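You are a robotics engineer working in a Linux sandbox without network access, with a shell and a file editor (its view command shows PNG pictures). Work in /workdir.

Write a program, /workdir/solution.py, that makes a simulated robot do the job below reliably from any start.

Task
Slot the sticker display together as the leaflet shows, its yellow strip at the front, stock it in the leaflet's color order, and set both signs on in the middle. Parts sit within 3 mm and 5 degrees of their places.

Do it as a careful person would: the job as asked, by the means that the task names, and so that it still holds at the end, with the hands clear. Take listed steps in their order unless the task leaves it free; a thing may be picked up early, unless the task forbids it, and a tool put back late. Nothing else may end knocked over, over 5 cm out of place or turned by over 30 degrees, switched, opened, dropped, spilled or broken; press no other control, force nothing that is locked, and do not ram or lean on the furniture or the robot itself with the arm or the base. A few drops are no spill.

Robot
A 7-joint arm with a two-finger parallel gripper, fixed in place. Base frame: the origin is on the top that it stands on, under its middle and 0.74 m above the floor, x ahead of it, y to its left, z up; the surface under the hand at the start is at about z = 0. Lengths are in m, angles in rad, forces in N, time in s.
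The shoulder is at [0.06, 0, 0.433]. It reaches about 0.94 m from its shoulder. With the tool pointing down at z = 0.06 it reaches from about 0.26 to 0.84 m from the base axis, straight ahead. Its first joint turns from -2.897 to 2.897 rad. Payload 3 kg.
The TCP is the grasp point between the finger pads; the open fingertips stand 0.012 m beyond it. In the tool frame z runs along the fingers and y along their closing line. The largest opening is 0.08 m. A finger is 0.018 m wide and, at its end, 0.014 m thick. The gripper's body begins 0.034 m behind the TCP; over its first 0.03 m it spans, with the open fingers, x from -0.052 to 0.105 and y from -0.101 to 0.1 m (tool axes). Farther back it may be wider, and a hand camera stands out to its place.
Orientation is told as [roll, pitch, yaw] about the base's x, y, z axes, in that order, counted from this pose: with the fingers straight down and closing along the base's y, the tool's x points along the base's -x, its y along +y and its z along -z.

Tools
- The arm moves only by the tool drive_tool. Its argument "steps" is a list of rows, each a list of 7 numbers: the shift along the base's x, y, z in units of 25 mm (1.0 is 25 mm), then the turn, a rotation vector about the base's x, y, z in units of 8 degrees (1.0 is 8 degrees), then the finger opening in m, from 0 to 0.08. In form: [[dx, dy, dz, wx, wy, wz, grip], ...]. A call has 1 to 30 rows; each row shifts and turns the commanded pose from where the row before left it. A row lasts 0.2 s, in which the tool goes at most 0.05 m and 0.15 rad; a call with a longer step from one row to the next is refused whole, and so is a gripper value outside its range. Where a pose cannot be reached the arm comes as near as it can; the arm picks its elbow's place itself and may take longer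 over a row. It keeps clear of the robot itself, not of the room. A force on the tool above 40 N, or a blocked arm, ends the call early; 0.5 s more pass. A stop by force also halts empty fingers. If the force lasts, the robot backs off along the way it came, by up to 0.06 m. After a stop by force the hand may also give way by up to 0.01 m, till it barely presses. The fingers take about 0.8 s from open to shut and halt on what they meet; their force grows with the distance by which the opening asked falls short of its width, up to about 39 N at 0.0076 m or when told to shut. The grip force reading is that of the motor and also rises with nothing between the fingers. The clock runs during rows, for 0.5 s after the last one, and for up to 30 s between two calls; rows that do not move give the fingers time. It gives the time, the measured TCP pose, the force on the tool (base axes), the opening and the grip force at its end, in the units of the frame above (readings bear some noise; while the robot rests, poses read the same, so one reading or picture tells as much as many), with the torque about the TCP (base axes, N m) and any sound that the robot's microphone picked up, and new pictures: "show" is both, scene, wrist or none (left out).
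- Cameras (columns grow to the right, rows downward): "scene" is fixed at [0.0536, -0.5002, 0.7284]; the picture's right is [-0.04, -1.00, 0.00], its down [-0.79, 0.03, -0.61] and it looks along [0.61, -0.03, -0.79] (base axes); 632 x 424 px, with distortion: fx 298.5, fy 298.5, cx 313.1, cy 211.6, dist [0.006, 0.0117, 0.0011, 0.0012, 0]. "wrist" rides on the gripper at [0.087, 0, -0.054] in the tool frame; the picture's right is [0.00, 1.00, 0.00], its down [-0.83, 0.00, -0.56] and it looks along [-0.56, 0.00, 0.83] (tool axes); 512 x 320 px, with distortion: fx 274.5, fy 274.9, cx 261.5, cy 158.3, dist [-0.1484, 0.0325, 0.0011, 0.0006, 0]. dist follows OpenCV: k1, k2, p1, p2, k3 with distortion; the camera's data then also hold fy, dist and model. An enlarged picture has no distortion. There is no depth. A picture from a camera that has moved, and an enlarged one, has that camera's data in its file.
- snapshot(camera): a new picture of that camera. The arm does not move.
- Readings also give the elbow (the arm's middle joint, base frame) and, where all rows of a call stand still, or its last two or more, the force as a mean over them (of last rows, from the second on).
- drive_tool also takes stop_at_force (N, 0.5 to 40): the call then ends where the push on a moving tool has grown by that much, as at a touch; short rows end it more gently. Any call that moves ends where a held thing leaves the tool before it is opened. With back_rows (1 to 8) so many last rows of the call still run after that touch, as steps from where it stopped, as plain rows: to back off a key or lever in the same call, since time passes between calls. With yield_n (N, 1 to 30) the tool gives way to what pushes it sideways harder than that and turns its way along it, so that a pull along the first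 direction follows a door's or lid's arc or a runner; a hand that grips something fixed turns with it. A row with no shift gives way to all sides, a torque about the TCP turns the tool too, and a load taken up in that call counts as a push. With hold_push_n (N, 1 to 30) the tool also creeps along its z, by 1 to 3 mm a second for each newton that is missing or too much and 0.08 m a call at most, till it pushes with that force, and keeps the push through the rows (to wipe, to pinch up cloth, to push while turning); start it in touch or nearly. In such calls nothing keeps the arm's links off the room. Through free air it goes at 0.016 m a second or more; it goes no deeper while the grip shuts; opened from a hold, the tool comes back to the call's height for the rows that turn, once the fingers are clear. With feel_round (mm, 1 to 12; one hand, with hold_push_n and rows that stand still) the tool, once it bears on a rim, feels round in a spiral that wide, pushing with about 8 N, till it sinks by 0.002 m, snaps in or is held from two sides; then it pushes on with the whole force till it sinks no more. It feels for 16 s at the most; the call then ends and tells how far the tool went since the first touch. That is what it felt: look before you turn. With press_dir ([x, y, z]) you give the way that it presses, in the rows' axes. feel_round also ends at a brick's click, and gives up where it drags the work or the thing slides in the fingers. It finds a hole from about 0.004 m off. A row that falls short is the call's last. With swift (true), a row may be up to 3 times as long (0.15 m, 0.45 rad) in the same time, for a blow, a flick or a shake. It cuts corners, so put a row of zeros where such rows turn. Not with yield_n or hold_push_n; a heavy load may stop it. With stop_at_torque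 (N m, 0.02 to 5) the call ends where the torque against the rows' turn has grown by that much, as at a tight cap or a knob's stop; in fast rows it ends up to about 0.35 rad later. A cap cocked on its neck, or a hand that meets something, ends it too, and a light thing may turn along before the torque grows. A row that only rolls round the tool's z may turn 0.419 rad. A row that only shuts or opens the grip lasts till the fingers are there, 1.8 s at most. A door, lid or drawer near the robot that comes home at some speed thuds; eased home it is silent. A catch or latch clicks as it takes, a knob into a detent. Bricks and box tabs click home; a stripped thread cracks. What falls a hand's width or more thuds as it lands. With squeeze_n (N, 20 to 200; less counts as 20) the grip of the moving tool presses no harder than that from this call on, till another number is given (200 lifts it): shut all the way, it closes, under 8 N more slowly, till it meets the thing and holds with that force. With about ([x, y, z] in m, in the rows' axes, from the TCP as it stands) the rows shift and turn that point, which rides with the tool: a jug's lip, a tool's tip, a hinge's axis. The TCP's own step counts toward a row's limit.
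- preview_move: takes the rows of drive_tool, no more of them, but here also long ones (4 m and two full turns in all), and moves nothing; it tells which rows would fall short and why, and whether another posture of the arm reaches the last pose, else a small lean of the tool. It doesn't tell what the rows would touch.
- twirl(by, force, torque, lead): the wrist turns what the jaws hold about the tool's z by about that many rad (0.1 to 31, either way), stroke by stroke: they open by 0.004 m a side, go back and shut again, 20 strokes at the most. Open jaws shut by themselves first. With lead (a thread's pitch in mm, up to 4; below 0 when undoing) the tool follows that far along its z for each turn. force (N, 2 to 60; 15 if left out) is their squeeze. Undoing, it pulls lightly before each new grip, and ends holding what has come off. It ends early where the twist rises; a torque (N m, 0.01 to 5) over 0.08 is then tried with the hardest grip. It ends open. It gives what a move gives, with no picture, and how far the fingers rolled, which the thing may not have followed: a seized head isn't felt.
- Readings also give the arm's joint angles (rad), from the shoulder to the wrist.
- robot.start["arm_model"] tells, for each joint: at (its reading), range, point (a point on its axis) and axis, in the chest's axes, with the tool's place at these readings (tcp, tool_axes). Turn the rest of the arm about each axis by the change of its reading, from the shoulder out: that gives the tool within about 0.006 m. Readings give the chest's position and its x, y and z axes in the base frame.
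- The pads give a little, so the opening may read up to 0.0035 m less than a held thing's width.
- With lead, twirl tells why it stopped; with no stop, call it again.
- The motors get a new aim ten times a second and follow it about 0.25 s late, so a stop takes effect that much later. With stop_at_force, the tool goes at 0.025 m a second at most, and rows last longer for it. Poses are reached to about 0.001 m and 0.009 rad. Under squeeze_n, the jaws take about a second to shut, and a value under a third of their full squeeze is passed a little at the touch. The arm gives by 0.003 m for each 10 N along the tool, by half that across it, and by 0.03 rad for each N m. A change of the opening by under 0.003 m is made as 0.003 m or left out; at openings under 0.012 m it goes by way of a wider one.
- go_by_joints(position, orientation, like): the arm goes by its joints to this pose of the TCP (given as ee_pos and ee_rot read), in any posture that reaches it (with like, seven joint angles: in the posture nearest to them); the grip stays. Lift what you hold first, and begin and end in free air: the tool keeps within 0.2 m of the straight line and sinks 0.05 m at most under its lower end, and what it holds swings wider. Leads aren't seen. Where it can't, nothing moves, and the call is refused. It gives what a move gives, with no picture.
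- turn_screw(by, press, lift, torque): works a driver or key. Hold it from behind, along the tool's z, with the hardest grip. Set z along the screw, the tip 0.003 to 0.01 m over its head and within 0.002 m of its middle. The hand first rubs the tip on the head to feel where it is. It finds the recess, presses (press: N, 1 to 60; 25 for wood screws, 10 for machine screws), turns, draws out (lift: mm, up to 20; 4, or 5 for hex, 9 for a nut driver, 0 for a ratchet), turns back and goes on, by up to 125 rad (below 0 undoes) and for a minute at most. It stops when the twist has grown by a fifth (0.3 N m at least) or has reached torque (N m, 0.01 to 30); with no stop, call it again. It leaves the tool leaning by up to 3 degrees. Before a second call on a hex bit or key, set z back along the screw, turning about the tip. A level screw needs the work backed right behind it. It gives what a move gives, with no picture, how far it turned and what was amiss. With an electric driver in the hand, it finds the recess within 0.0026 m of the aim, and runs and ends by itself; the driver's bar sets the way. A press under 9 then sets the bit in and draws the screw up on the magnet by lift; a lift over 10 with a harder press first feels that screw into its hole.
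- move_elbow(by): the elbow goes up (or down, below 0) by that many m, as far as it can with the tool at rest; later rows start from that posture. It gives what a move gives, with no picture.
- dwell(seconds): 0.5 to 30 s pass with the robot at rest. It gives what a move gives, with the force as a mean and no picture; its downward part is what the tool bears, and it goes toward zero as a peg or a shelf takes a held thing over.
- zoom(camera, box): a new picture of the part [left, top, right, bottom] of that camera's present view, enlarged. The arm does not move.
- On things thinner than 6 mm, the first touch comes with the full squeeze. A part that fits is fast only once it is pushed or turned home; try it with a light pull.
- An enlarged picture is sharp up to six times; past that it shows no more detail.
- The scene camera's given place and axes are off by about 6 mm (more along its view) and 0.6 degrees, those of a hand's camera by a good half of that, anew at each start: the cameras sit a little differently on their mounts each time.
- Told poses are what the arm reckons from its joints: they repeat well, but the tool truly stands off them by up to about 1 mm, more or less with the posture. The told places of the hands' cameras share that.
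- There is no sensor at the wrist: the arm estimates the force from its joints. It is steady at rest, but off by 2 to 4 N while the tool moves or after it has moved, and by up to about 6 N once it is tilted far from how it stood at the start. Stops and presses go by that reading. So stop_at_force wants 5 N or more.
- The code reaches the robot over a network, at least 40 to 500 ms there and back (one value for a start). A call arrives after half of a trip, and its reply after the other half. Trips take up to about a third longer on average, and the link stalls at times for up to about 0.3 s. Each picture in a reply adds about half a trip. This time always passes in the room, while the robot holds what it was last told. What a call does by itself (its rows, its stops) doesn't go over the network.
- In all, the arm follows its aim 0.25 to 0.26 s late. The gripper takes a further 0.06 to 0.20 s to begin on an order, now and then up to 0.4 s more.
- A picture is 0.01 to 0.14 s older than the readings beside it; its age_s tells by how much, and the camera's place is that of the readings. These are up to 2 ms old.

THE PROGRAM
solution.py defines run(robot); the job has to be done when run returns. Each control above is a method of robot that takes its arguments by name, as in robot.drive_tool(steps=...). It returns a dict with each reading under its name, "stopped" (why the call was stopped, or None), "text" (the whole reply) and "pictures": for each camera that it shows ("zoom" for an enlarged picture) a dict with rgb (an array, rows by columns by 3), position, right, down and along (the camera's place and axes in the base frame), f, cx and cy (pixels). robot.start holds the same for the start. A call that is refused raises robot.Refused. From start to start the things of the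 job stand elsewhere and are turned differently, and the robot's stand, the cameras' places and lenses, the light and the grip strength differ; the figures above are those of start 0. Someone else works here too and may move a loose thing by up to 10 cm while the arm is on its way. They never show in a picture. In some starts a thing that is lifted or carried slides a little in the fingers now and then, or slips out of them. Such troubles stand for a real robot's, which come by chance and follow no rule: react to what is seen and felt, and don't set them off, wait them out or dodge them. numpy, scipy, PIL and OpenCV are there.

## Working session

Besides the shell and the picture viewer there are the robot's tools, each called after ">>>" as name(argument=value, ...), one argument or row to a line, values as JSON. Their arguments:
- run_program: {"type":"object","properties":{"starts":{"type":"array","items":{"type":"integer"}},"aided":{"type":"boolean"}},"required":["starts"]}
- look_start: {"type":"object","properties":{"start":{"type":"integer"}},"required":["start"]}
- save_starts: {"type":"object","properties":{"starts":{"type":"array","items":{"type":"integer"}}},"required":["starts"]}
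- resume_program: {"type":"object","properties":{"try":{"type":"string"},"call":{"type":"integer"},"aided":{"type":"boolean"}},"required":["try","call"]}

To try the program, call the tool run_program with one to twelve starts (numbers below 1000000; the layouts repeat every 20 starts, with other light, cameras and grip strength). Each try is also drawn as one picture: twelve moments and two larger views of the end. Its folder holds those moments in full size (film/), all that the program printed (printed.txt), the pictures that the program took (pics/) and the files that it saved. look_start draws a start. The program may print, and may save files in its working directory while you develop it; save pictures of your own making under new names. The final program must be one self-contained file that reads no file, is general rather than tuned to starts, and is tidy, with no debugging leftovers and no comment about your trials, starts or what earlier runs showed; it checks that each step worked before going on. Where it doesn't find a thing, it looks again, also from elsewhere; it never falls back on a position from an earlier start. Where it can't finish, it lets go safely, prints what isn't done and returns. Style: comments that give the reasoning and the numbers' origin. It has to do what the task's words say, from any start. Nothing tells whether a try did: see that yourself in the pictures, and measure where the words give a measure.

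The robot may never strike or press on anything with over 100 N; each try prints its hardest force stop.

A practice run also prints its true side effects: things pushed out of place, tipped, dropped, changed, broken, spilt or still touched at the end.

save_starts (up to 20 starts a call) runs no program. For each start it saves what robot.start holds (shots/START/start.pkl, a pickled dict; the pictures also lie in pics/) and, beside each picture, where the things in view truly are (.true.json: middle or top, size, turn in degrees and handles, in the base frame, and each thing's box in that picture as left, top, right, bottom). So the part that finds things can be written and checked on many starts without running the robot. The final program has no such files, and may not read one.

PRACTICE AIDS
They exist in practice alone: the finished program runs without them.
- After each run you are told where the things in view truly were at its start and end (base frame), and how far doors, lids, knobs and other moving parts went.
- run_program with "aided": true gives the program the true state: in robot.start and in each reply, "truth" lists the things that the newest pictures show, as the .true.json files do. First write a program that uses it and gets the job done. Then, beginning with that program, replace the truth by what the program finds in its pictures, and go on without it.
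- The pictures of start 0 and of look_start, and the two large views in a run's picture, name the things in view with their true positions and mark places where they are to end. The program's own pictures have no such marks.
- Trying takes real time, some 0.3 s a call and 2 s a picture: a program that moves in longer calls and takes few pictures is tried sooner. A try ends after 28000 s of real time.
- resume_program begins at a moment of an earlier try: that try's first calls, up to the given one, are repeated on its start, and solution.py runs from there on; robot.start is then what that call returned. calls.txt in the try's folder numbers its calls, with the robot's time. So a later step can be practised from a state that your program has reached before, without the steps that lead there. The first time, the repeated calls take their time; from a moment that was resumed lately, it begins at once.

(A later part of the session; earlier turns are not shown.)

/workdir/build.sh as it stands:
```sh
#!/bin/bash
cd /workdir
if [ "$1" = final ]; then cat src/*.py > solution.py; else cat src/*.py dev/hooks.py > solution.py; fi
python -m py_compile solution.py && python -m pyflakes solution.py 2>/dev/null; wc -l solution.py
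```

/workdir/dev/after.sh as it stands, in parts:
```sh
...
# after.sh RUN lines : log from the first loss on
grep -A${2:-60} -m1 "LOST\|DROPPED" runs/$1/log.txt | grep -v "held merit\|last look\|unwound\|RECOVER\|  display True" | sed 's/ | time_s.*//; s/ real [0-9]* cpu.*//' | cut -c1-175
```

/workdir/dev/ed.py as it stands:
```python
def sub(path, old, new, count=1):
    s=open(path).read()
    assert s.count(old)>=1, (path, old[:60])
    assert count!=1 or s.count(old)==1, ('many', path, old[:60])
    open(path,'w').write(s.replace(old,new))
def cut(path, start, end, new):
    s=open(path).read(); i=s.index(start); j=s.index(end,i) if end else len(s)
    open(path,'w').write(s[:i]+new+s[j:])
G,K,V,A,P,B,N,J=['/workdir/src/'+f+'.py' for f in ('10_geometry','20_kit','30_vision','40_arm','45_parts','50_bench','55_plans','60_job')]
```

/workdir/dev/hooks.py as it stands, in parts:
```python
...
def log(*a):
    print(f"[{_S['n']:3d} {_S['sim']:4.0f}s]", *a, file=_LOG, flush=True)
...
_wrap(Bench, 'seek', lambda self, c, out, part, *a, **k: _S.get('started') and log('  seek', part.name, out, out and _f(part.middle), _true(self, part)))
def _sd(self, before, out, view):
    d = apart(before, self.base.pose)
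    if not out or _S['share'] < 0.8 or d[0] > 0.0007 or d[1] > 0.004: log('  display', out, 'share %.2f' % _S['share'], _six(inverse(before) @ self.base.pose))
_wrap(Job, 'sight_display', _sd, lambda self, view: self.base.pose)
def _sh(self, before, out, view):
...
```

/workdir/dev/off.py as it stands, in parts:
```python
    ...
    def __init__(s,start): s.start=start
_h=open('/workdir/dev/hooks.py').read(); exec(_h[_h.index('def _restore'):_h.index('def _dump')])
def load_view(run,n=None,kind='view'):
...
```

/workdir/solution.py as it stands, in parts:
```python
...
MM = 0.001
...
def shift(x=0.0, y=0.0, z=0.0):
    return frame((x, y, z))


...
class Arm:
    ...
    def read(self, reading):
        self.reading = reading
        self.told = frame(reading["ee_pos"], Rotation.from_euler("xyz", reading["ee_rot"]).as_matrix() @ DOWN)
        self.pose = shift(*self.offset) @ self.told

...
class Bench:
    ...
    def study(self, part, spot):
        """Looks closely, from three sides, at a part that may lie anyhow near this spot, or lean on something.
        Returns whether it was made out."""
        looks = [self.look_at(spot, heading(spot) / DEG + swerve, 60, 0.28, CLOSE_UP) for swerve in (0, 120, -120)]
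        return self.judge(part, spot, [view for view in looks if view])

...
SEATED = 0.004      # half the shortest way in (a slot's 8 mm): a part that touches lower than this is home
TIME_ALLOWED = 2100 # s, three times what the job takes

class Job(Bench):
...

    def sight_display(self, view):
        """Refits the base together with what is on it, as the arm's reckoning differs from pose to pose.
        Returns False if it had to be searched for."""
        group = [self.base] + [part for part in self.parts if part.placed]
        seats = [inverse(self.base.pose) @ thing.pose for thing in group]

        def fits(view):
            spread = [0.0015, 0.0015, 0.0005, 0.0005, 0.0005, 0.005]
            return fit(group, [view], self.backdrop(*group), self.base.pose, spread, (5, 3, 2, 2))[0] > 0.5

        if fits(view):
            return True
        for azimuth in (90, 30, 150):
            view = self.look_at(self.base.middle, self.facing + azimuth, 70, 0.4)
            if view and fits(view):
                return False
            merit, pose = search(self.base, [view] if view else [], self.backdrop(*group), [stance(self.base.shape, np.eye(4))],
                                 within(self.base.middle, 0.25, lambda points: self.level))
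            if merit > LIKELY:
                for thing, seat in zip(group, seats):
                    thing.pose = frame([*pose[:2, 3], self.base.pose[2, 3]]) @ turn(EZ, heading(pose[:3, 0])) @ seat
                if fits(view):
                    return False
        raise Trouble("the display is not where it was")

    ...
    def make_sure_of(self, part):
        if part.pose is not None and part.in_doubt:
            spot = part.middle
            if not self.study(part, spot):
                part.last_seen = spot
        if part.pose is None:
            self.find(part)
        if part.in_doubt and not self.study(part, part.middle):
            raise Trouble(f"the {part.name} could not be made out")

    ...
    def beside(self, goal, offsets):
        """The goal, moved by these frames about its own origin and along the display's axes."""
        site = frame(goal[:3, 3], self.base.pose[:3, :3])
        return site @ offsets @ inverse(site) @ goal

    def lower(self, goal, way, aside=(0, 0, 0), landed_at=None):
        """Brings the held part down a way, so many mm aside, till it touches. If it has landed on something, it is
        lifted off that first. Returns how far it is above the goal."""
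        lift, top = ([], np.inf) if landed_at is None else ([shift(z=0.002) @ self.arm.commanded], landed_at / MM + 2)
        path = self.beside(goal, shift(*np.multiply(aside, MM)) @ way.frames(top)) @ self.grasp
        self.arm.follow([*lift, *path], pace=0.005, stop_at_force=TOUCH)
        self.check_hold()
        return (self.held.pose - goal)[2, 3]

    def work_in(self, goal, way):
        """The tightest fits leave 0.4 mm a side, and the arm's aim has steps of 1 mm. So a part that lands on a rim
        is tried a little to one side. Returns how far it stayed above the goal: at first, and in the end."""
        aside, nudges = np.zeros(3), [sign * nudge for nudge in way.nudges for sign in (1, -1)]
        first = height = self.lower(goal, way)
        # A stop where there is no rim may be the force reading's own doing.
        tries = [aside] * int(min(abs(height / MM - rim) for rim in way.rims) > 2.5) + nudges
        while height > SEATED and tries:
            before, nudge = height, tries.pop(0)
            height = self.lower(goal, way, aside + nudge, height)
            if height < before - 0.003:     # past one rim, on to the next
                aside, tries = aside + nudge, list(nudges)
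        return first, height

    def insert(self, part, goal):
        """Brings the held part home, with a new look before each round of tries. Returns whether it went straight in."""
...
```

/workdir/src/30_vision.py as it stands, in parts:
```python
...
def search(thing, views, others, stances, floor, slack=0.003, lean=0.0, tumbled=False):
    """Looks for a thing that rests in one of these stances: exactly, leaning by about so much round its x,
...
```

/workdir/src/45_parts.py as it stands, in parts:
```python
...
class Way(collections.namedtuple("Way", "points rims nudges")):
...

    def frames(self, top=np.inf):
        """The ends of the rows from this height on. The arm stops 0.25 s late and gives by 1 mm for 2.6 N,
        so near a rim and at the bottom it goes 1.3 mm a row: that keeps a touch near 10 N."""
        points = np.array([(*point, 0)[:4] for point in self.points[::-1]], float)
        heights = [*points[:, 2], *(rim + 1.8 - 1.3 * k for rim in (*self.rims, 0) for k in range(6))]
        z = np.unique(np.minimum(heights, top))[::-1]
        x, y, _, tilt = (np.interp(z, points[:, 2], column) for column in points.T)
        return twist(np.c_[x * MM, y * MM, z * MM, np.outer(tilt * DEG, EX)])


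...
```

```bash
cd /workdir; tail -12 runs/025_start97/log.txt | cut -c1-220; for r in 93 94 90 91 96; do echo == $r; grep -B4 -m2 "STOPPED" runs/025_start$r/log.txt | cut -c1-250; done
```

```text
[649 1665s]   last look 1.30 (-0.1 -0.0 -0.1)(-0.0 -0.5 0.0) 
[652 1671s]   took header sign (-32 9 50) w 62 open 73 gap 61.1 lean 0 roll 0 price 4.28 r 0.30 
[654 1673s]   held merit 1.55 (0.8 -0.2 -0.9)(0.2 -0.1 -0.1) gap 61.1 
[655 1678s]   lower h=-0.8 off (0.2 -0.0) F (1 -1 4)  
[657 1682s]   parked at (-195 150 -14) up [ 0.  1. -0.]
[657 1682s] HEADER SIGN real 4888 cpu 137 j3 -0.2
[661 1693s]   unwound [-1.367, -0.611, 1.189, 2.197, 0.593, 1.258, -0.456] [-0.009, -0.187, 0.009, 2.232, 0.003, 1.094, 0.0]
[665 1704s]   unwound [-0.026, -0.187, 0.028, 2.231, 0.0, 1.1, 0.002] [-0.026, -0.187, 0.028, 2.231, 0.0, 1.098, 0.0]
[667 1710s]   STUDIED header sign True [1.55, 1.65, 1.65] at (-209 113 -14) up [-0.  1. -0.] 
[672 1727s]   last look 1.31 (0.2 -0.0 -0.1)(0.0 -0.7 0.0) 
[674 1731s] STOP watchdog
[674 1731s] END real 5007
== 93
== 94
[718 1631s] SMALL SIGN real 4775 cpu 142 j3 2.3
[720 1638s]   unwound [-1.464, -0.749, 1.223, 2.176, 0.712, 1.342, -0.548] [-0.01, -0.182, 0.01, 2.225, -0.003, 1.101, 0.0]
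[729 1662s]   STUDIED small sign True [1.35, 1.58, 1.58] at (-183 116 -15) up [-0.01  0.99 -0.15] 
[734 1674s]   last look 1.57 (-0.2 0.0 0.3)(0.0 -0.3 0.0) 
[736 1677s] STOPPED stopped in row 1: the force on the tool passed its limit at 40 N (the readings are from after the stop); the commanded pose is now the measured one | time_s: 1677.3 ee_pos: [0.3144, -0.1183, 0.022] ee_rot: [0.0, -0.006, 0.033] con
== 90
[ 42  105s] HIGH STEP real 313 cpu 20 j3 -0.4
[ 46  111s]   last look 1.88 (-0.4 -0.0 0.0)(0.0 -0.0 -0.0)  TRUE-est (1 1 0) tilt 0/0 yaw 0
[ 50  115s]   held merit 1.85 (0.2 0.0 0.3)(0.1 0.0 -0.0) gap 23.3  TRUE-est (1 1 0) tilt 3/2 yaw 0
[ 50  115s]   took high step (0 0 45) w 24 open 35 gap 23.3 lean 2 roll 0 price 3.15 r 0.33  TRUE-est (1 1 0) tilt 0/0 yaw 0
[ 51  119s] STOPPED stopped in row 11: the held thing left the tool; the commanded pose is now the measured one | time_s: 118.6 ee_pos: [0.3793, -0.1589, 0.1454] ee_rot: [0.141, 0.002, 0.852] contact_force: [-0.9, -0.7, -0.9] torque: [0.05, 0.07, 0.0
== 91
== 96
```

```bash
cd /workdir; grep -A3 -m2 "STOPPED" runs/025_start94/log.txt | cut -c1-600; grep -n -B3 -A2 "LIMIT\|limit at" runs/025_start93/log.txt | cut -c1-330 | head -40; sed -n '733,738p' runs/025_start94/calls.txt | cut -c1-300
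```

```text
[736 1677s] STOPPED stopped in row 1: the force on the tool passed its limit at 40 N (the readings are from after the stop); the commanded pose is now the measured one | time_s: 1677.3 ee_pos: [0.3144, -0.1183, 0.022] ee_rot: [0.0, -0.006, 0.033] contact_force: [-0.8, -0.2, 1.9] mean force: [-0.83, 0.63, 3.7] torque: [-0.02, 0.06, 0.02] finger_gap: 0.0306 grasp_force: 8.8 joint angles: [-0.241, 0.756, -0.253, 2.808, -0.415, -0.445, -0.08] elbow: [0.3221, -0.086, 0.6
[737 1679s]   took small sign (3 9 14) w 31 open 45 gap 30.3 lean 0 roll 0 price 3.30 r 0.34 
[739 1680s]   held merit 1.40 (0.2 0.1 -0.2)(0.0 -0.3 -0.1) gap 30.3 
[740 1684s]   lower h=-0.1 off (-0.6 -0.2) F (1 1 2)  
71-[172  354s]   lower h=5.4 off (0.8 0.6) F (1 0 1)  
72-[173  355s]   lower h=5.4 off (0.7 -0.3) F (1 1 1)  
73-[174  357s]   lower h=5.2 off (0.4 0.6) F (0 0 -0)  
74:[175  358s]   lower h=5.4 off (-0.2 0.9) F (0 1 1)  LIMIT
75-[176  360s]   lower h=5.4 off (0.8 0.6) F (1 0 0)  
76:[177  362s]   lower h=5.3 off (0.7 -1.0) F (-1 0 -0)  LIMIT
77:[178  363s]   lower h=5.3 off (0.4 0.2) F (1 -0 -1)  LIMIT
78-[179  365s]   lower h=5.2 off (-0.6 -0.0) F (-1 -0 0)  
79-[181  366s]   held merit 1.69 (0.5 0.0 -0.3)(-0.0 0.3 -0.0) gap 4.0  TRUE-est (1 -1 -4) tilt 0/0 yaw 0
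733 1674.3 s drive_tool
734 1674.4 s zoom
735 1676.1 s drive_tool
736 1677.3 s drive_tool
737 1678.7 s drive_tool
738 1679.7 s drive_tool
```

```bash
cd /workdir; sed -n '44,70p;79,100p' runs/025_start93/log.txt | sed 's/ | time_s.*//; s/ real [0-9]* cpu.*//' | cut -c1-170
```

```text
[110  228s]   seek right side False False 
[118  253s]   STUDIED right side True [0.9, 1.68] at (-38 108 48) up [-0.07 -0.    1.  ]  TRUE-est (0 -1 1) tilt 4/4 yaw 0
[122  262s]   last look 1.50 (-0.8 0.2 -0.1)(-0.0 -0.0 0.0)  TRUE-est (0 0 1) tilt 4/4 yaw 0
[125  266s]   took right side (22 0 76) w 6 open 24 gap 6.1 lean 4 roll 0 price 3.16 r 0.44  TRUE-est (0 0 1) tilt 4/4 yaw 0
[127  269s]   held merit 1.73 (-0.3 -0.0 0.4)(0.0 -0.2 -0.0) gap 6.1  TRUE-est (-0 -0 0) tilt 3/3 yaw -0
[129  278s]   lower h=1.1 off (0.4 -0.7) F (0 1 -1)  
[132  281s]   inspect right side ok 1 merit 1.72 0.6 mm 0.2 deg (0.4 -0.6 0.1)  TRUE-est (0 0 1) tilt 0/0 yaw 0
[132  281s] FRONT RAIL
[134  287s]   unwound [-1.239, -0.457, 1.114, 2.208, 0.445, 1.185, -0.346] [-0.007, -0.183, 0.002, 2.229, 0.005, 1.094, -0.009]
[138  294s]   last look 1.94 (0.1 0.2 -0.0)(-0.0 0.0 0.1)  TRUE-est (-0 -1 0) tilt 0/0 yaw 0
[141  298s]   took front rail (-12 0 24) w 5 open 12 gap 4.2 lean 0 roll 0 price 4.11 r 0.50  TRUE-est (-0 -1 0) tilt 0/0 yaw 0
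[143  302s]   held merit 1.88 (-0.2 0.0 0.3)(-0.0 -0.1 -0.0) gap 4.2  TRUE-est (0 -1 0) tilt 0/0 yaw -0
[144  307s]   lower h=0.5 off (0.1 0.2) F (1 -0 1)  
[147  310s]   inspect front rail ok 1 merit 1.92 0.4 mm 0.3 deg (-0.1 0.3 0.2)  TRUE-est (1 -1 -0) tilt 0/0 yaw 0
[147  310s] MIDDLE RAIL
[151  316s]   last look 1.91 (0.0 -0.2 0.0)(0.0 -0.0 -0.0)  TRUE-est (-0 -1 0) tilt 0/0 yaw 0
[154  320s]   took middle rail (12 0 24) w 5 open 12 gap 4.2 lean 0 roll 0 price 4.13 r 0.55  TRUE-est (-0 -1 0) tilt 0/0 yaw 0
[156  324s]   held merit 1.79 (0.9 -0.0 0.4)(0.0 -0.1 -0.0) gap 4.2  TRUE-est (0 -1 0) tilt 1/0 yaw 0
[156  324s]   display True share 0.80 (-0.3 -0.2 -0.3)(-0.0 -0.0 -0.0)
[157  329s]   lower h=0.6 off (0.8 0.3) F (0 0 0)  
[160  332s]   inspect middle rail ok 1 merit 1.72 0.7 mm 0.2 deg (0.6 0.1 0.2)  TRUE-est (1 -1 0) tilt 0/0 yaw 0
[160  332s] REAR RAIL
[164  337s]   last look 1.92 (-0.1 0.0 0.0)(0.0 0.0 -0.0)  TRUE-est (-0 -1 0) tilt 0/0 yaw 0
[167  341s]   took rear rail (12 0 24) w 5 open 12 gap 4.2 lean 0 roll 0 price 3.80 r 0.60  TRUE-est (-0 -1 0) tilt 0/0 yaw 0
[169  346s]   held merit 1.66 (-0.1 0.0 0.1)(-0.0 -0.2 -0.1) gap 4.2  TRUE-est (-0 -1 -2) tilt 2/0 yaw 0
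[170  350s]   lower h=5.4 off (0.6 0.4) F (2 0 1)  
[171  352s]   lower h=5.4 off (0.7 0.4) F (0 1 1)  
[181  366s]   held merit 1.69 (0.5 0.0 -0.3)(-0.0 0.3 -0.0) gap 4.0  TRUE-est (1 -1 -4) tilt 0/0 yaw 0
[181  366s]   display True share 0.85 (0.8 -0.1 0.0)(-0.0 0.0 -0.0)
[182  371s]   lower h=4.9 off (0.4 -0.5) F (1 1 1)  
[183  372s]   lower h=4.9 off (0.4 -0.5) F (1 0 -1)  
[184  374s]   lower h=4.9 off (0.6 -0.4) F (0 0 2)  
[185  376s]   lower h=4.9 off (0.5 -0.3) F (1 -0 -0)  
[186  377s]   lower h=4.9 off (0.7 -0.2) F (1 1 -1)  
[187  379s]   lower h=4.9 off (-0.6 -0.3) F (2 0 -1)  
[188  380s]   lower h=4.9 off (0.0 0.4) F (0 1 0)  
[189  382s]   lower h=4.9 off (0.7 -0.3) F (-0 0 1)  
[190  384s]   lower h=5.0 off (1.0 0.4) F (-2 0 0)  
[191  385s]   lower h=4.9 off (-0.4 0.6) F (1 -0 0)  
[193  387s]   held merit 1.61 (-0.0 0.0 -0.4)(-0.0 0.3 0.0) gap 4.0  TRUE-est (1 -1 -4) tilt 0/0 yaw 0
[194  392s]   lower h=4.6 off (0.7 0.3) F (1 0 -1)  
[195  393s]   lower h=4.6 off (0.7 0.4) F (2 -0 -1)  
[196  395s]   lower h=4.6 off (0.5 0.5) F (1 -0 -1)  
[197  396s]   lower h=4.6 off (0.9 0.4) F (1 -0 1)  
[198  398s]   lower h=4.6 off (1.0 -0.6) F (-0 -0 -1)  
[199  400s]   lower h=4.5 off (-0.1 -0.6) F (0 0 -1)  
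[200  401s]   lower h=4.7 off (0.8 0.1) F (1 0 -0)  
[201  403s]   lower h=4.7 off (1.0 -1.4) F (-1 1 1)  
[202  405s]   lower h=4.6 off (1.0 -0.5) F (-1 0 1)  
```

```bash
cd /workdir; sed -n '101,122p' runs/025_start93/log.txt | sed 's/ | time_s.*//; s/ real [0-9]* cpu.*//' | cut -c1-150; cat > /tmp/lw.py <<'EOF'
import re,glob
for f in sorted(glob.glob('/workdir/runs/02[0-9]_*/log.txt')):
    part=None; hs=[]; tr=''
    def flush(end):
        global hs
        if part and hs:
            rims={'step':[9],'side':[10.5,5,8],'rail':[22,11],'panel':[46,23],'box':[46,22,64]}.get(part.split()[1],[10] if 'small' in part else [16])
            if any(h>4 and min(abs(h-r) for r in rims)>2.5 for h in hs): print(f.split('/')[3],part,hs[:14],tr,'->',end)
        hs=[]
    for l in open(f):
        m=re.search(r'took (\w+ \w+)',l)
        if m: flush('?'); part=m.group(1)
        m=re.search(r'held merit ([\d.]+).*TRUE-est (\(.*?\))',l)
        if m and not hs: tr=m.group(1)+m.group(2)
        m=re.search(r'lower h=([-\d.]+)',l)
        if m: hs.append(float(m.group(1)))
        m=re.search(r'inspect \w+ \w+ (\w+)|(parked)|TROUBLE in (.*)',l)
        if m: flush(m.group(0)[:40])
EOF
python3 /tmp/lw.py | cut -c1-200
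```

```text
[203  406s]   lower h=4.6 off (0.1 -0.6) F (1 1 1)  
[203  406s] TROUBLE in insert : the rear rail does not go in
[203  406s]   RECOVER rear rail
[206  416s]   lower h=4.3 off (-0.1 -0.3) F (1 -0 -1)  
[208  419s]   parked at (-248 118 -18) up [0. 0. 1.]
[208  419s] REAR RAIL
[214  435s]   unwound [0.049, -0.185, -0.047, 2.229, -0.002, 1.1, 0.002] [0.047, -0.185, -0.047, 2.227, -0.003, 1.101, 0.002]
[216  442s]   STUDIED rear rail True [1.87, 1.87] at (-247 118 -7) up [-0.  0.  1.]  TRUE-est (0 -1 0) tilt 0/0 yaw 0
[220  448s]   last look 1.91 (-0.3 0.2 -0.0)(0.0 -0.0 -0.0)  TRUE-est (-0 -1 0) tilt 0/0 yaw 0
[223  453s]   took rear rail (12 0 24) w 5 open 22 gap 4.2 lean 0 roll 0 price 3.33 r 0.37  TRUE-est (-0 -1 0) tilt 0/0 yaw 0
[225  457s]   held merit 1.81 (0.2 0.1 0.3)(-0.0 -0.2 -0.1) gap 4.2  TRUE-est (-1 -1 0) tilt 0/0 yaw 1
[225  457s]   display True share 0.83 (0.8 -0.1 0.5)(-0.0 -0.0 0.1)
[226  462s]   lower h=-0.0 off (-0.2 0.2) F (1 0 0)  
[229  466s]   inspect rear rail ok 1 merit 1.96 0.3 mm 0.2 deg (0.2 -0.2 0.2)  TRUE-est (-0 -1 -0) tilt 0/0 yaw 0
[229  466s] BACK PANEL
[231  476s]   unwound [-1.258, -0.49, 1.126, 2.208, 0.469, 1.199, -0.367] [-0.012, -0.188, 0.012, 2.231, -0.003, 1.1, 0.0]
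[235  481s]   last look 1.75 (0.1 0.1 -0.0)(0.0 0.0 0.0)  TRUE-est (0 -2 0) tilt 0/0 yaw 0
[238  485s]   took back panel (12 0 42) w 5 open 24 gap 4.4 lean 0 roll 0 price 3.07 r 0.44  TRUE-est (0 -2 0) tilt 0/0 yaw 0
[240  490s]   held merit 1.67 (0.5 0.0 0.2)(0.0 -0.0 -0.0) gap 4.4  TRUE-est (-0 -1 0) tilt 1/0 yaw -0
[240  490s]   display True share 0.88 (-1.0 0.3 -0.2)(-0.0 0.0 0.0)
[241  496s]   lower h=0.5 off (-0.0 0.2) F (2 -0 1)  
[244  499s]   inspect back panel ok 1 merit 1.73 0.3 mm 0.1 deg (0.1 -0.2 0.2)  TRUE-est (0 -2 0) tilt 0/0 yaw 0
023_start63 red box [5.4, 5.4, 5.6, 5.5, 5.2, 5.2, 5.1, 5.2, -1.5] 1.85(-2 1 1) -> inspect red box ok
023_start66 red box [43.5, 43.1, 42.9, 42.1, 41.6, 41.0, 41.0, -0.8] 1.85(-2 -0 1) -> inspect red box ok
023_start66 blue box [19.4, -1.4] 1.72(-1 -1 1) -> inspect blue box ok
023_start73 pink box [5.9, 5.7, 5.9, 5.6, 5.5, 5.6, 5.5, 5.4, -0.6] 1.81(-0 1 1) -> inspect pink box ok
024_start82 back panel [7.1, 7.1, 0.6] 1.49(-1 -0 1) -> parked
024_start84 front rail [6.6, 6.4, 6.7, 6.7, 6.9, 6.5, 7.6, 6.6, 7.3, 7.2, 7.2, 7.0, 6.9, 6.3] 1.82(2 0 0) -> TROUBLE in insert : the front rail does 
024_start84 front rail [10.3, 10.5, 9.7, 10.5, 9.9, 10.8, 9.8, 9.9, 9.1, 16.5, 13.7, 11.2, 10.8, 11.2] 1.81(2 0 0) -> TROUBLE in insert : the front rail does 
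024_start84 front rail [11.6, 8.4, 8.6, 8.6, 8.4, 8.3, 8.6, 8.3, 9.2, 8.4, 8.1, 8.1, 8.1, 8.1] 1.83(0 -0 0) -> TROUBLE in insert : the front rail does 
024_start84 front rail [17.9, 18.0, 17.9, 17.6, 18.0, 17.7, 12.9, 13.0, 12.7, 13.0, 13.5, 14.1, 13.6, 14.5] 1.82(2 0 0) -> TROUBLE in insert : the front rail does 
025_start90 high step [31.4] 0.49(-17 -3 -28) -> parked
025_start92 back panel [23.5, 21.8, 22.3, 19.1, 18.4, 16.9, 14.9, 13.5, 11.2, 8.2, 6.0, 5.2, 2.6] 1.35(-18 1 1) -> inspect back panel BAD
025_start93 rear rail [5.4, 5.4, 5.4, 5.4, 5.2, 5.4, 5.4, 5.3, 5.3, 5.2, 4.9, 4.9, 4.9, 4.9] 1.66(-0 -1 -2) -> TROUBLE in insert : the rear rail does n
025_start93 rear rail [4.3] 1.66(-0 -1 -2) -> parked
025_start98 front rail [10.6, 10.6, 12.1, 12.2, 12.3, 12.2, 12.3, 12.4, 12.0, 12.2, 12.2, 12.1, 12.1, 12.1] 1.44(-12 1 -0) -> TROUBLE in insert : the front rail does 
025_start98 header sign [22.0, 5.7, 5.7, 5.7, 5.9, 5.7, 5.8, 5.9, 5.8, 5.9, 21.9, 21.8, 5.8, 5.8] 1.48(0 1 -3) -> TROUBLE in insert : the header sign does
025_start98 header sign [5.8] 1.48(0 1 -3) -> parked
```

```bash
cd /workdir; grep -A14 "took red box" runs/023_start63/log.txt | cut -c1-150 | grep -v "lower h=5.[2-6]"; grep -A14 "took pink box" runs/023_start73/log.txt | cut -c1-150| grep -v "lower h=5.[2-6]"; grep -A44 "took header" runs/025_start98/log.txt | cut -c1-150| grep -v "lower h=5.[2-9]" | head -20; grep -A18 "took back panel" runs/025_start92/log.txt | cut -c1-150 | head -8;  grep -A8 "took front rail" runs/025_start98/log.txt | cut -c1-150 | head -60
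```

```text
[211  438s]   took red box (0 0 63) w 17 open 35 gap 16.5 lean 0 roll 0 price 3.76 r 0.70  TRUE-est (-1 1 1) tilt 0/0 yaw -0
[213  443s]   held merit 1.85 (0.5 -0.0 -0.1)(-0.1 -0.3 0.0) gap 16.5  TRUE-est (-2 1 1) tilt 1/0 yaw -0
[220  460s]   lower h=5.1 off (2.2 0.8) F (-2 -0 -1)  
[223  464s]   held merit 1.85 (0.8 -0.1 -6.3)(0.1 0.3 -0.0) gap 16.2  TRUE-est (-2 0 2) tilt 1/0 yaw -0
[224  472s]   lower h=-1.5 off (0.4 0.2) F (-2 1 0)  
[229  478s]   display True share 0.76 (-0.2 0.2 0.1)(-0.0 -0.0 -0.0)
[229  478s]   inspect red box ok 2 merit 1.71 0.7 mm 0.3 deg (-0.7 0.2 -0.1)  TRUE-est (-0 1 1) tilt 0/0 yaw 0
[229  478s] BLUE BOX real 2014 cpu 50 j3 0.2
[297  653s]   took pink box (0 0 60) w 17 open 35 gap 16.3 lean 0 roll 0 price 3.44 r 0.75  TRUE-est (0 -0 0) tilt 0/0 yaw 0
[299  658s]   held merit 1.81 (0.2 0.0 -0.1)(-0.1 -0.0 0.0) gap 16.3  TRUE-est (-0 1 1) tilt 0/0 yaw 0
[300  665s]   lower h=5.9 off (0.8 0.1) F (-1 -1 2)  
[301  667s]   lower h=5.7 off (0.3 0.2) F (0 -0 1)  
[302  668s]   lower h=5.9 off (-0.7 -0.0) F (0 0 1)  
[309  680s]   held merit 1.78 (0.1 0.1 -6.1)(0.3 -0.7 -0.1) gap 16.1  TRUE-est (-1 1 1) tilt 0/0 yaw 0
[310  688s]   lower h=-0.6 off (0.1 0.5) F (1 1 2)  
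[315  696s]   inspect pink box ok 2 merit 1.56 0.9 mm 0.3 deg (-0.2 1.0 -0.2)  TRUE-est (-0 1 0) tilt 0/0 yaw 0
[315  696s] PURPLE BOX real 2606 cpu 64 j3 0.4
[322  719s]   STUDIED purple box True [1.4, 1.3] own 1.40 at (422 50 -18) up [-0.  1.  0.]  TRUE-est (0 1 0) tilt 90/90 yaw -0
[282  631s]   took header sign (0 0 76) w 3 open 24 gap 2.6 lean 0 roll 0 price 3.03 r 0.64 
[284  635s]   held merit 1.28 (-1.2 0.5 -0.4)(0.2 0.2 0.1) gap 2.4 
[284  635s]   display True share 0.77 (0.1 0.3 -0.2)(-0.0 0.0 0.0)
[285  639s]   lower h=22.0 off (-0.0 1.1) F (0 1 1)  
[296  657s]   held merit 1.25 (-0.9 0.2 -0.2)(-0.1 0.0 -0.0) gap 2.4 
[297  660s]   lower h=21.9 off (-0.2 1.2) F (-0 -1 -1)  
[298  662s]   lower h=21.8 off (0.8 -0.3) F (-1 0 1)  
[302  670s]   lower h=6.0 off (0.1 -0.9) F (-1 1 1)  
[303  672s]   lower h=6.0 off (0.4 -1.3) F (-3 2 1)  
[306  676s]   lower h=6.0 off (0.1 1.7) F (-1 -1 0)  
[307  678s]   lower h=6.2 off (0.0 -1.7) F (-0 1 -1)  
[309  680s]   held merit 1.32 (-0.1 0.0 -0.0)(-0.0 -0.0 -0.0) gap 2.4 
[310  683s]   lower h=21.9 off (0.1 0.4) F (-1 1 1)  
[311  687s]   lower h=6.1 off (0.0 -2.1) F (1 1 2)  
[312  688s]   lower h=6.1 off (0.2 -2.1) F (1 1 -0)  
[313  690s]   lower h=6.1 off (-0.8 -2.1) F (-0 0 1)  
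[314  692s]   lower h=6.1 off (0.0 -0.7) F (-1 -2 0)  
[315  693s]   lower h=6.2 off (0.2 -1.4) F (-1 1 1)  
[316  695s]   lower h=6.2 off (-0.3 0.9) F (-0 -1 0)  
[317  696s]   lower h=6.1 off (0.0 -1.8) F (-1 2 0)  
[305  749s]   took back panel (12 0 41) w 5 open 19 gap 4.9 lean 10 roll 0 price 3.39 r 0.45  TRUE-est (-18 4 1) tilt 9/0 yaw 0
[307  753s]   held merit 1.35 (0.1 0.1 0.4)(-0.0 -0.2 -0.0) gap 4.9  TRUE-est (-18 1 1) tilt 0/0 yaw 0
[308  758s]   lower h=23.5 off (-0.4 -0.2) F (-0 -0 1)  
[309  761s]   lower h=21.8 off (-0.3 0.1) F (-1 -0 1)  
[310  762s]   lower h=22.3 off (-0.4 -0.7) F (-0 0 2)  
[311  765s]   lower h=19.1 off (-0.3 -0.4) F (-1 -1 -1)  
[312  767s]   lower h=18.4 off (0.2 0.2) F (-1 -1 -1)  
[313  769s]   lower h=16.9 off (-0.0 -0.7) F (-1 1 1)  
[ 93  204s]   took front rail (-12 0 24) w 5 open 12 gap 4.2 lean 0 roll 0 price 4.11 r 0.55  TRUE-est (0 0 0) tilt 0/0 yaw 0
[ 96  211s]   DROPPED ON PURPOSE front rail from 55 mm
[ 96  211s]   LOST front rail
[ 96  211s] TROUBLE in hover : it slipped out of the fingers
[ 96  211s]   RECOVER None
[ 98  214s] FRONT RAIL real 741 cpu 25 j3 -0.6
[100  218s]   seek front rail False False 
[102  225s]   unwound [1.918, 0.454, -2.037, 2.21, 0.438, 1.183, -0.335] [-0.003, -0.187, 0.003, 2.231, 0.003, 1.096, 0.003]
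[109  248s]   STUDIED front rail True [1.26, 1.29] at (12 -37 11) up [ 0. -0.  1.]  TRUE-est (-11 -0 -0) tilt 0/0 yaw 0
--
[117  269s]   took front rail (-12 0 24) w 5 open 12 gap 4.2 lean 0 roll 0 price 4.13 r 0.60  TRUE-est (-11 0 -0) tilt 0/0 yaw 0
[119  270s]   held merit 1.44 (-0.2 0.1 0.1)(0.0 -0.0 0.0) gap 4.2  TRUE-est (-12 1 -0) tilt 0/0 yaw 0
[120  275s]   lower h=10.6 off (-0.2 0.2) F (-1 1 1)  
[121  276s]   lower h=10.6 off (-0.3 0.8) F (-1 0 -0)  
[122  278s]   lower h=12.1 off (-0.3 -0.6) F (-2 1 -0)  
[123  280s]   lower h=12.2 off (-0.2 0.1) F (-1 3 0)  
[124  282s]   lower h=12.3 off (-0.4 0.4) F (-1 1 2)  
[125  284s]   lower h=12.2 off (-0.1 1.0) F (-0 -2 1)  
[126  286s]   lower h=12.3 off (0.2 -0.3) F (1 -0 1)  
--
[170  379s]   took front rail (12 0 24) w 5 open 20 gap 4.2 lean 0 roll 0 price 3.65 r 0.72  TRUE-est (0 0 -0) tilt 0/0 yaw 0
[172  382s]   held merit 1.70 (0.4 0.2 -2.7)(0.0 -2.5 0.0) gap 4.2  TRUE-est (1 -0 -1) tilt 2/2 yaw 0
[172  382s]   display True share 0.90 (1.0 0.2 -0.6)(-0.0 0.0 0.2)
[173  387s]   lower h=1.6 off (-0.7 0.1) F (-2 2 1)  
[179  404s]   inspect front rail ok 2 merit 1.75 0.5 mm 0.1 deg (-0.3 -0.0 0.4)  TRUE-est (1 0 -0) tilt 0/0 yaw 0
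[179  404s] MIDDLE RAIL real 1455 cpu 36 j3 0.3
[183  411s]   last look 1.69 (-0.1 0.1 -0.0)(-0.0 -0.0 -0.1)  TRUE-est (1 0 0) tilt 0/0 yaw 0
[186  416s]   took middle rail (-12 0 24) w 5 open 12 gap 4.2 lean 0 roll 0 price 4.12 r 0.61  TRUE-est (1 0 0) tilt 0/0 yaw 0
[189  421s]   DROPPED ON PURPOSE middle rail from 78 mm
```

```bash
cd /workdir; cat > /tmp/e5.py <<'EOF'
exec(open('/workdir/dev/ed.py').read())
sub(J,'''                aside, tries = aside + nudge, list(nudges)
''','''                aside, tries = aside + nudge, list(nudges)
            elif height < min(SLID, (min(way.rims) - 2.5) * MM):
                return first, 0.0
''')
sub(J,'''TIME_ALLOWED =''','''SLID = 0.0075       # one that stops twice this low, past all rims, is home too: it has slid down between the pads
TIME_ALLOWED =''')
sub(P,'''        """The ends of the rows from this height on. The arm stops 0.25 s late and gives by 1 mm for 2.6 N,
        so near a rim and at the bottom it goes 1.3 mm a row: that keeps a touch near 10 N."""''','''        """The ends of the rows from this height on. The arm stops 0.25 s late and gives by 1 mm for 2.6 N, so near
        a rim, at the bottom and where it has touched before, it goes 1.3 mm a row: that keeps a touch near 10 N."""''')
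sub(P,'''(rim + 1.8 - 1.3 * k for rim in (*self.rims, 0) for k in range(6))]''','''(rim + 1.8 - 1.3 * k for rim in (*self.rims, 0, *touched) for k in range(6))]''')
sub(P,'def frames(self, top=np.inf):','def frames(self, touched=()):')
sub(P,'''"""The ends of the rows from this height on. The arm''','''"""The ends of the rows, from 2 mm over the last touch. The arm''')
sub(P,'np.unique(np.minimum(heights, top))','np.unique(np.minimum(heights, min(touched, default=np.inf) + 1.8))')
sub(J,'''        lift, top = ([], np.inf) if landed_at is None else ([shift(z=0.002) @ self.arm.commanded], landed_at / MM + 2)
        path = self.beside(goal, shift(*np.multiply(aside, MM)) @ way.frames(top)) @ self.grasp''','''        lift, touched = ([], []) if landed_at is None else ([shift(z=0.002) @ self.arm.commanded], [landed_at / MM])
        path = self.beside(goal, shift(*np.multiply(aside, MM)) @ way.frames(touched)) @ self.grasp''')
sub(J,'''            spot = part.middle
            if not self.study(part, spot):
''','''            spot = part.middle
            if np.linalg.norm(spot - self.base.middle) < 0.15:      # what went wrong there may have moved the display
                self.sight_display()
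            if not self.study(part, spot):
''')
sub(J,'def sight_display(self, view):','def sight_display(self, view=None):')
sub(J,'''        if fits(view):
            return True
        for azimuth in (90, 30, 150):''','''        if view and fits(view):
            return True
        for azimuth in (90, 30, 150):''')
sub('/workdir/dev/hooks.py','def _sd(self, before, out, view):','def _sd(self, before, out, view=None):')
sub('/workdir/dev/hooks.py',"_sd, lambda self, view: self.base.pose","_sd, lambda self, view=None: self.base.pose")
EOF
python3 /tmp/e5.py; grep -n -A9 "def frames" src/45_parts.py
cat > dev/cfg.json <<'EOF'
{"real": 3600, "scene": 0, "resume": [], "skip": "box", "where": [0.1, 0.9], "per": {
"90": {"drops": {"left side": 1}, "until": "front rail"}, "96": {"drops": {"side": 2}, "until": "front rail"}, "91": {"drops": {"right side": 1}, "until": "front rail"},
"99": {"drops": {"left side": 1}, "until": "right side"}, "100": {"drops": {"right side": 1}, "until": "front rail"},
"95": {"drops": {"header": 1}}, "97": {"drops": {"header": 1, "small": 1}}, "94": {"drops": {"small": 1, "header": 1}}}}
EOF
./build.sh; python3 -c "import ast;ast.parse(open('/workdir/solution.py').read())"
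```

```text
39:    def frames(self, touched=()):
40-        """The ends of the rows, from 2 mm over the last touch. The arm stops 0.25 s late and gives by 1 mm for 2.6 N, so near
41-        a rim, at the bottom and where it has touched before, it goes 1.3 mm a row: that keeps a touch near 10 N."""
42-        points = np.array([(*point, 0)[:4] for point in self.points[::-1]], float)
43-        heights = [*points[:, 2], *(rim + 1.8 - 1.3 * k for rim in (*self.rims, 0, *touched) for k in range(6))]
44-        z = np.unique(np.minimum(heights, min(touched, default=np.inf) + 1.8))[::-1]
45-        x, y, _, tilt = (np.interp(z, points[:, 2], column) for column in points.T)
46-        return twist(np.c_[x * MM, y * MM, z * MM, np.outer(tilt * DEG, EX)])
47-
48-
2515 solution.py
```

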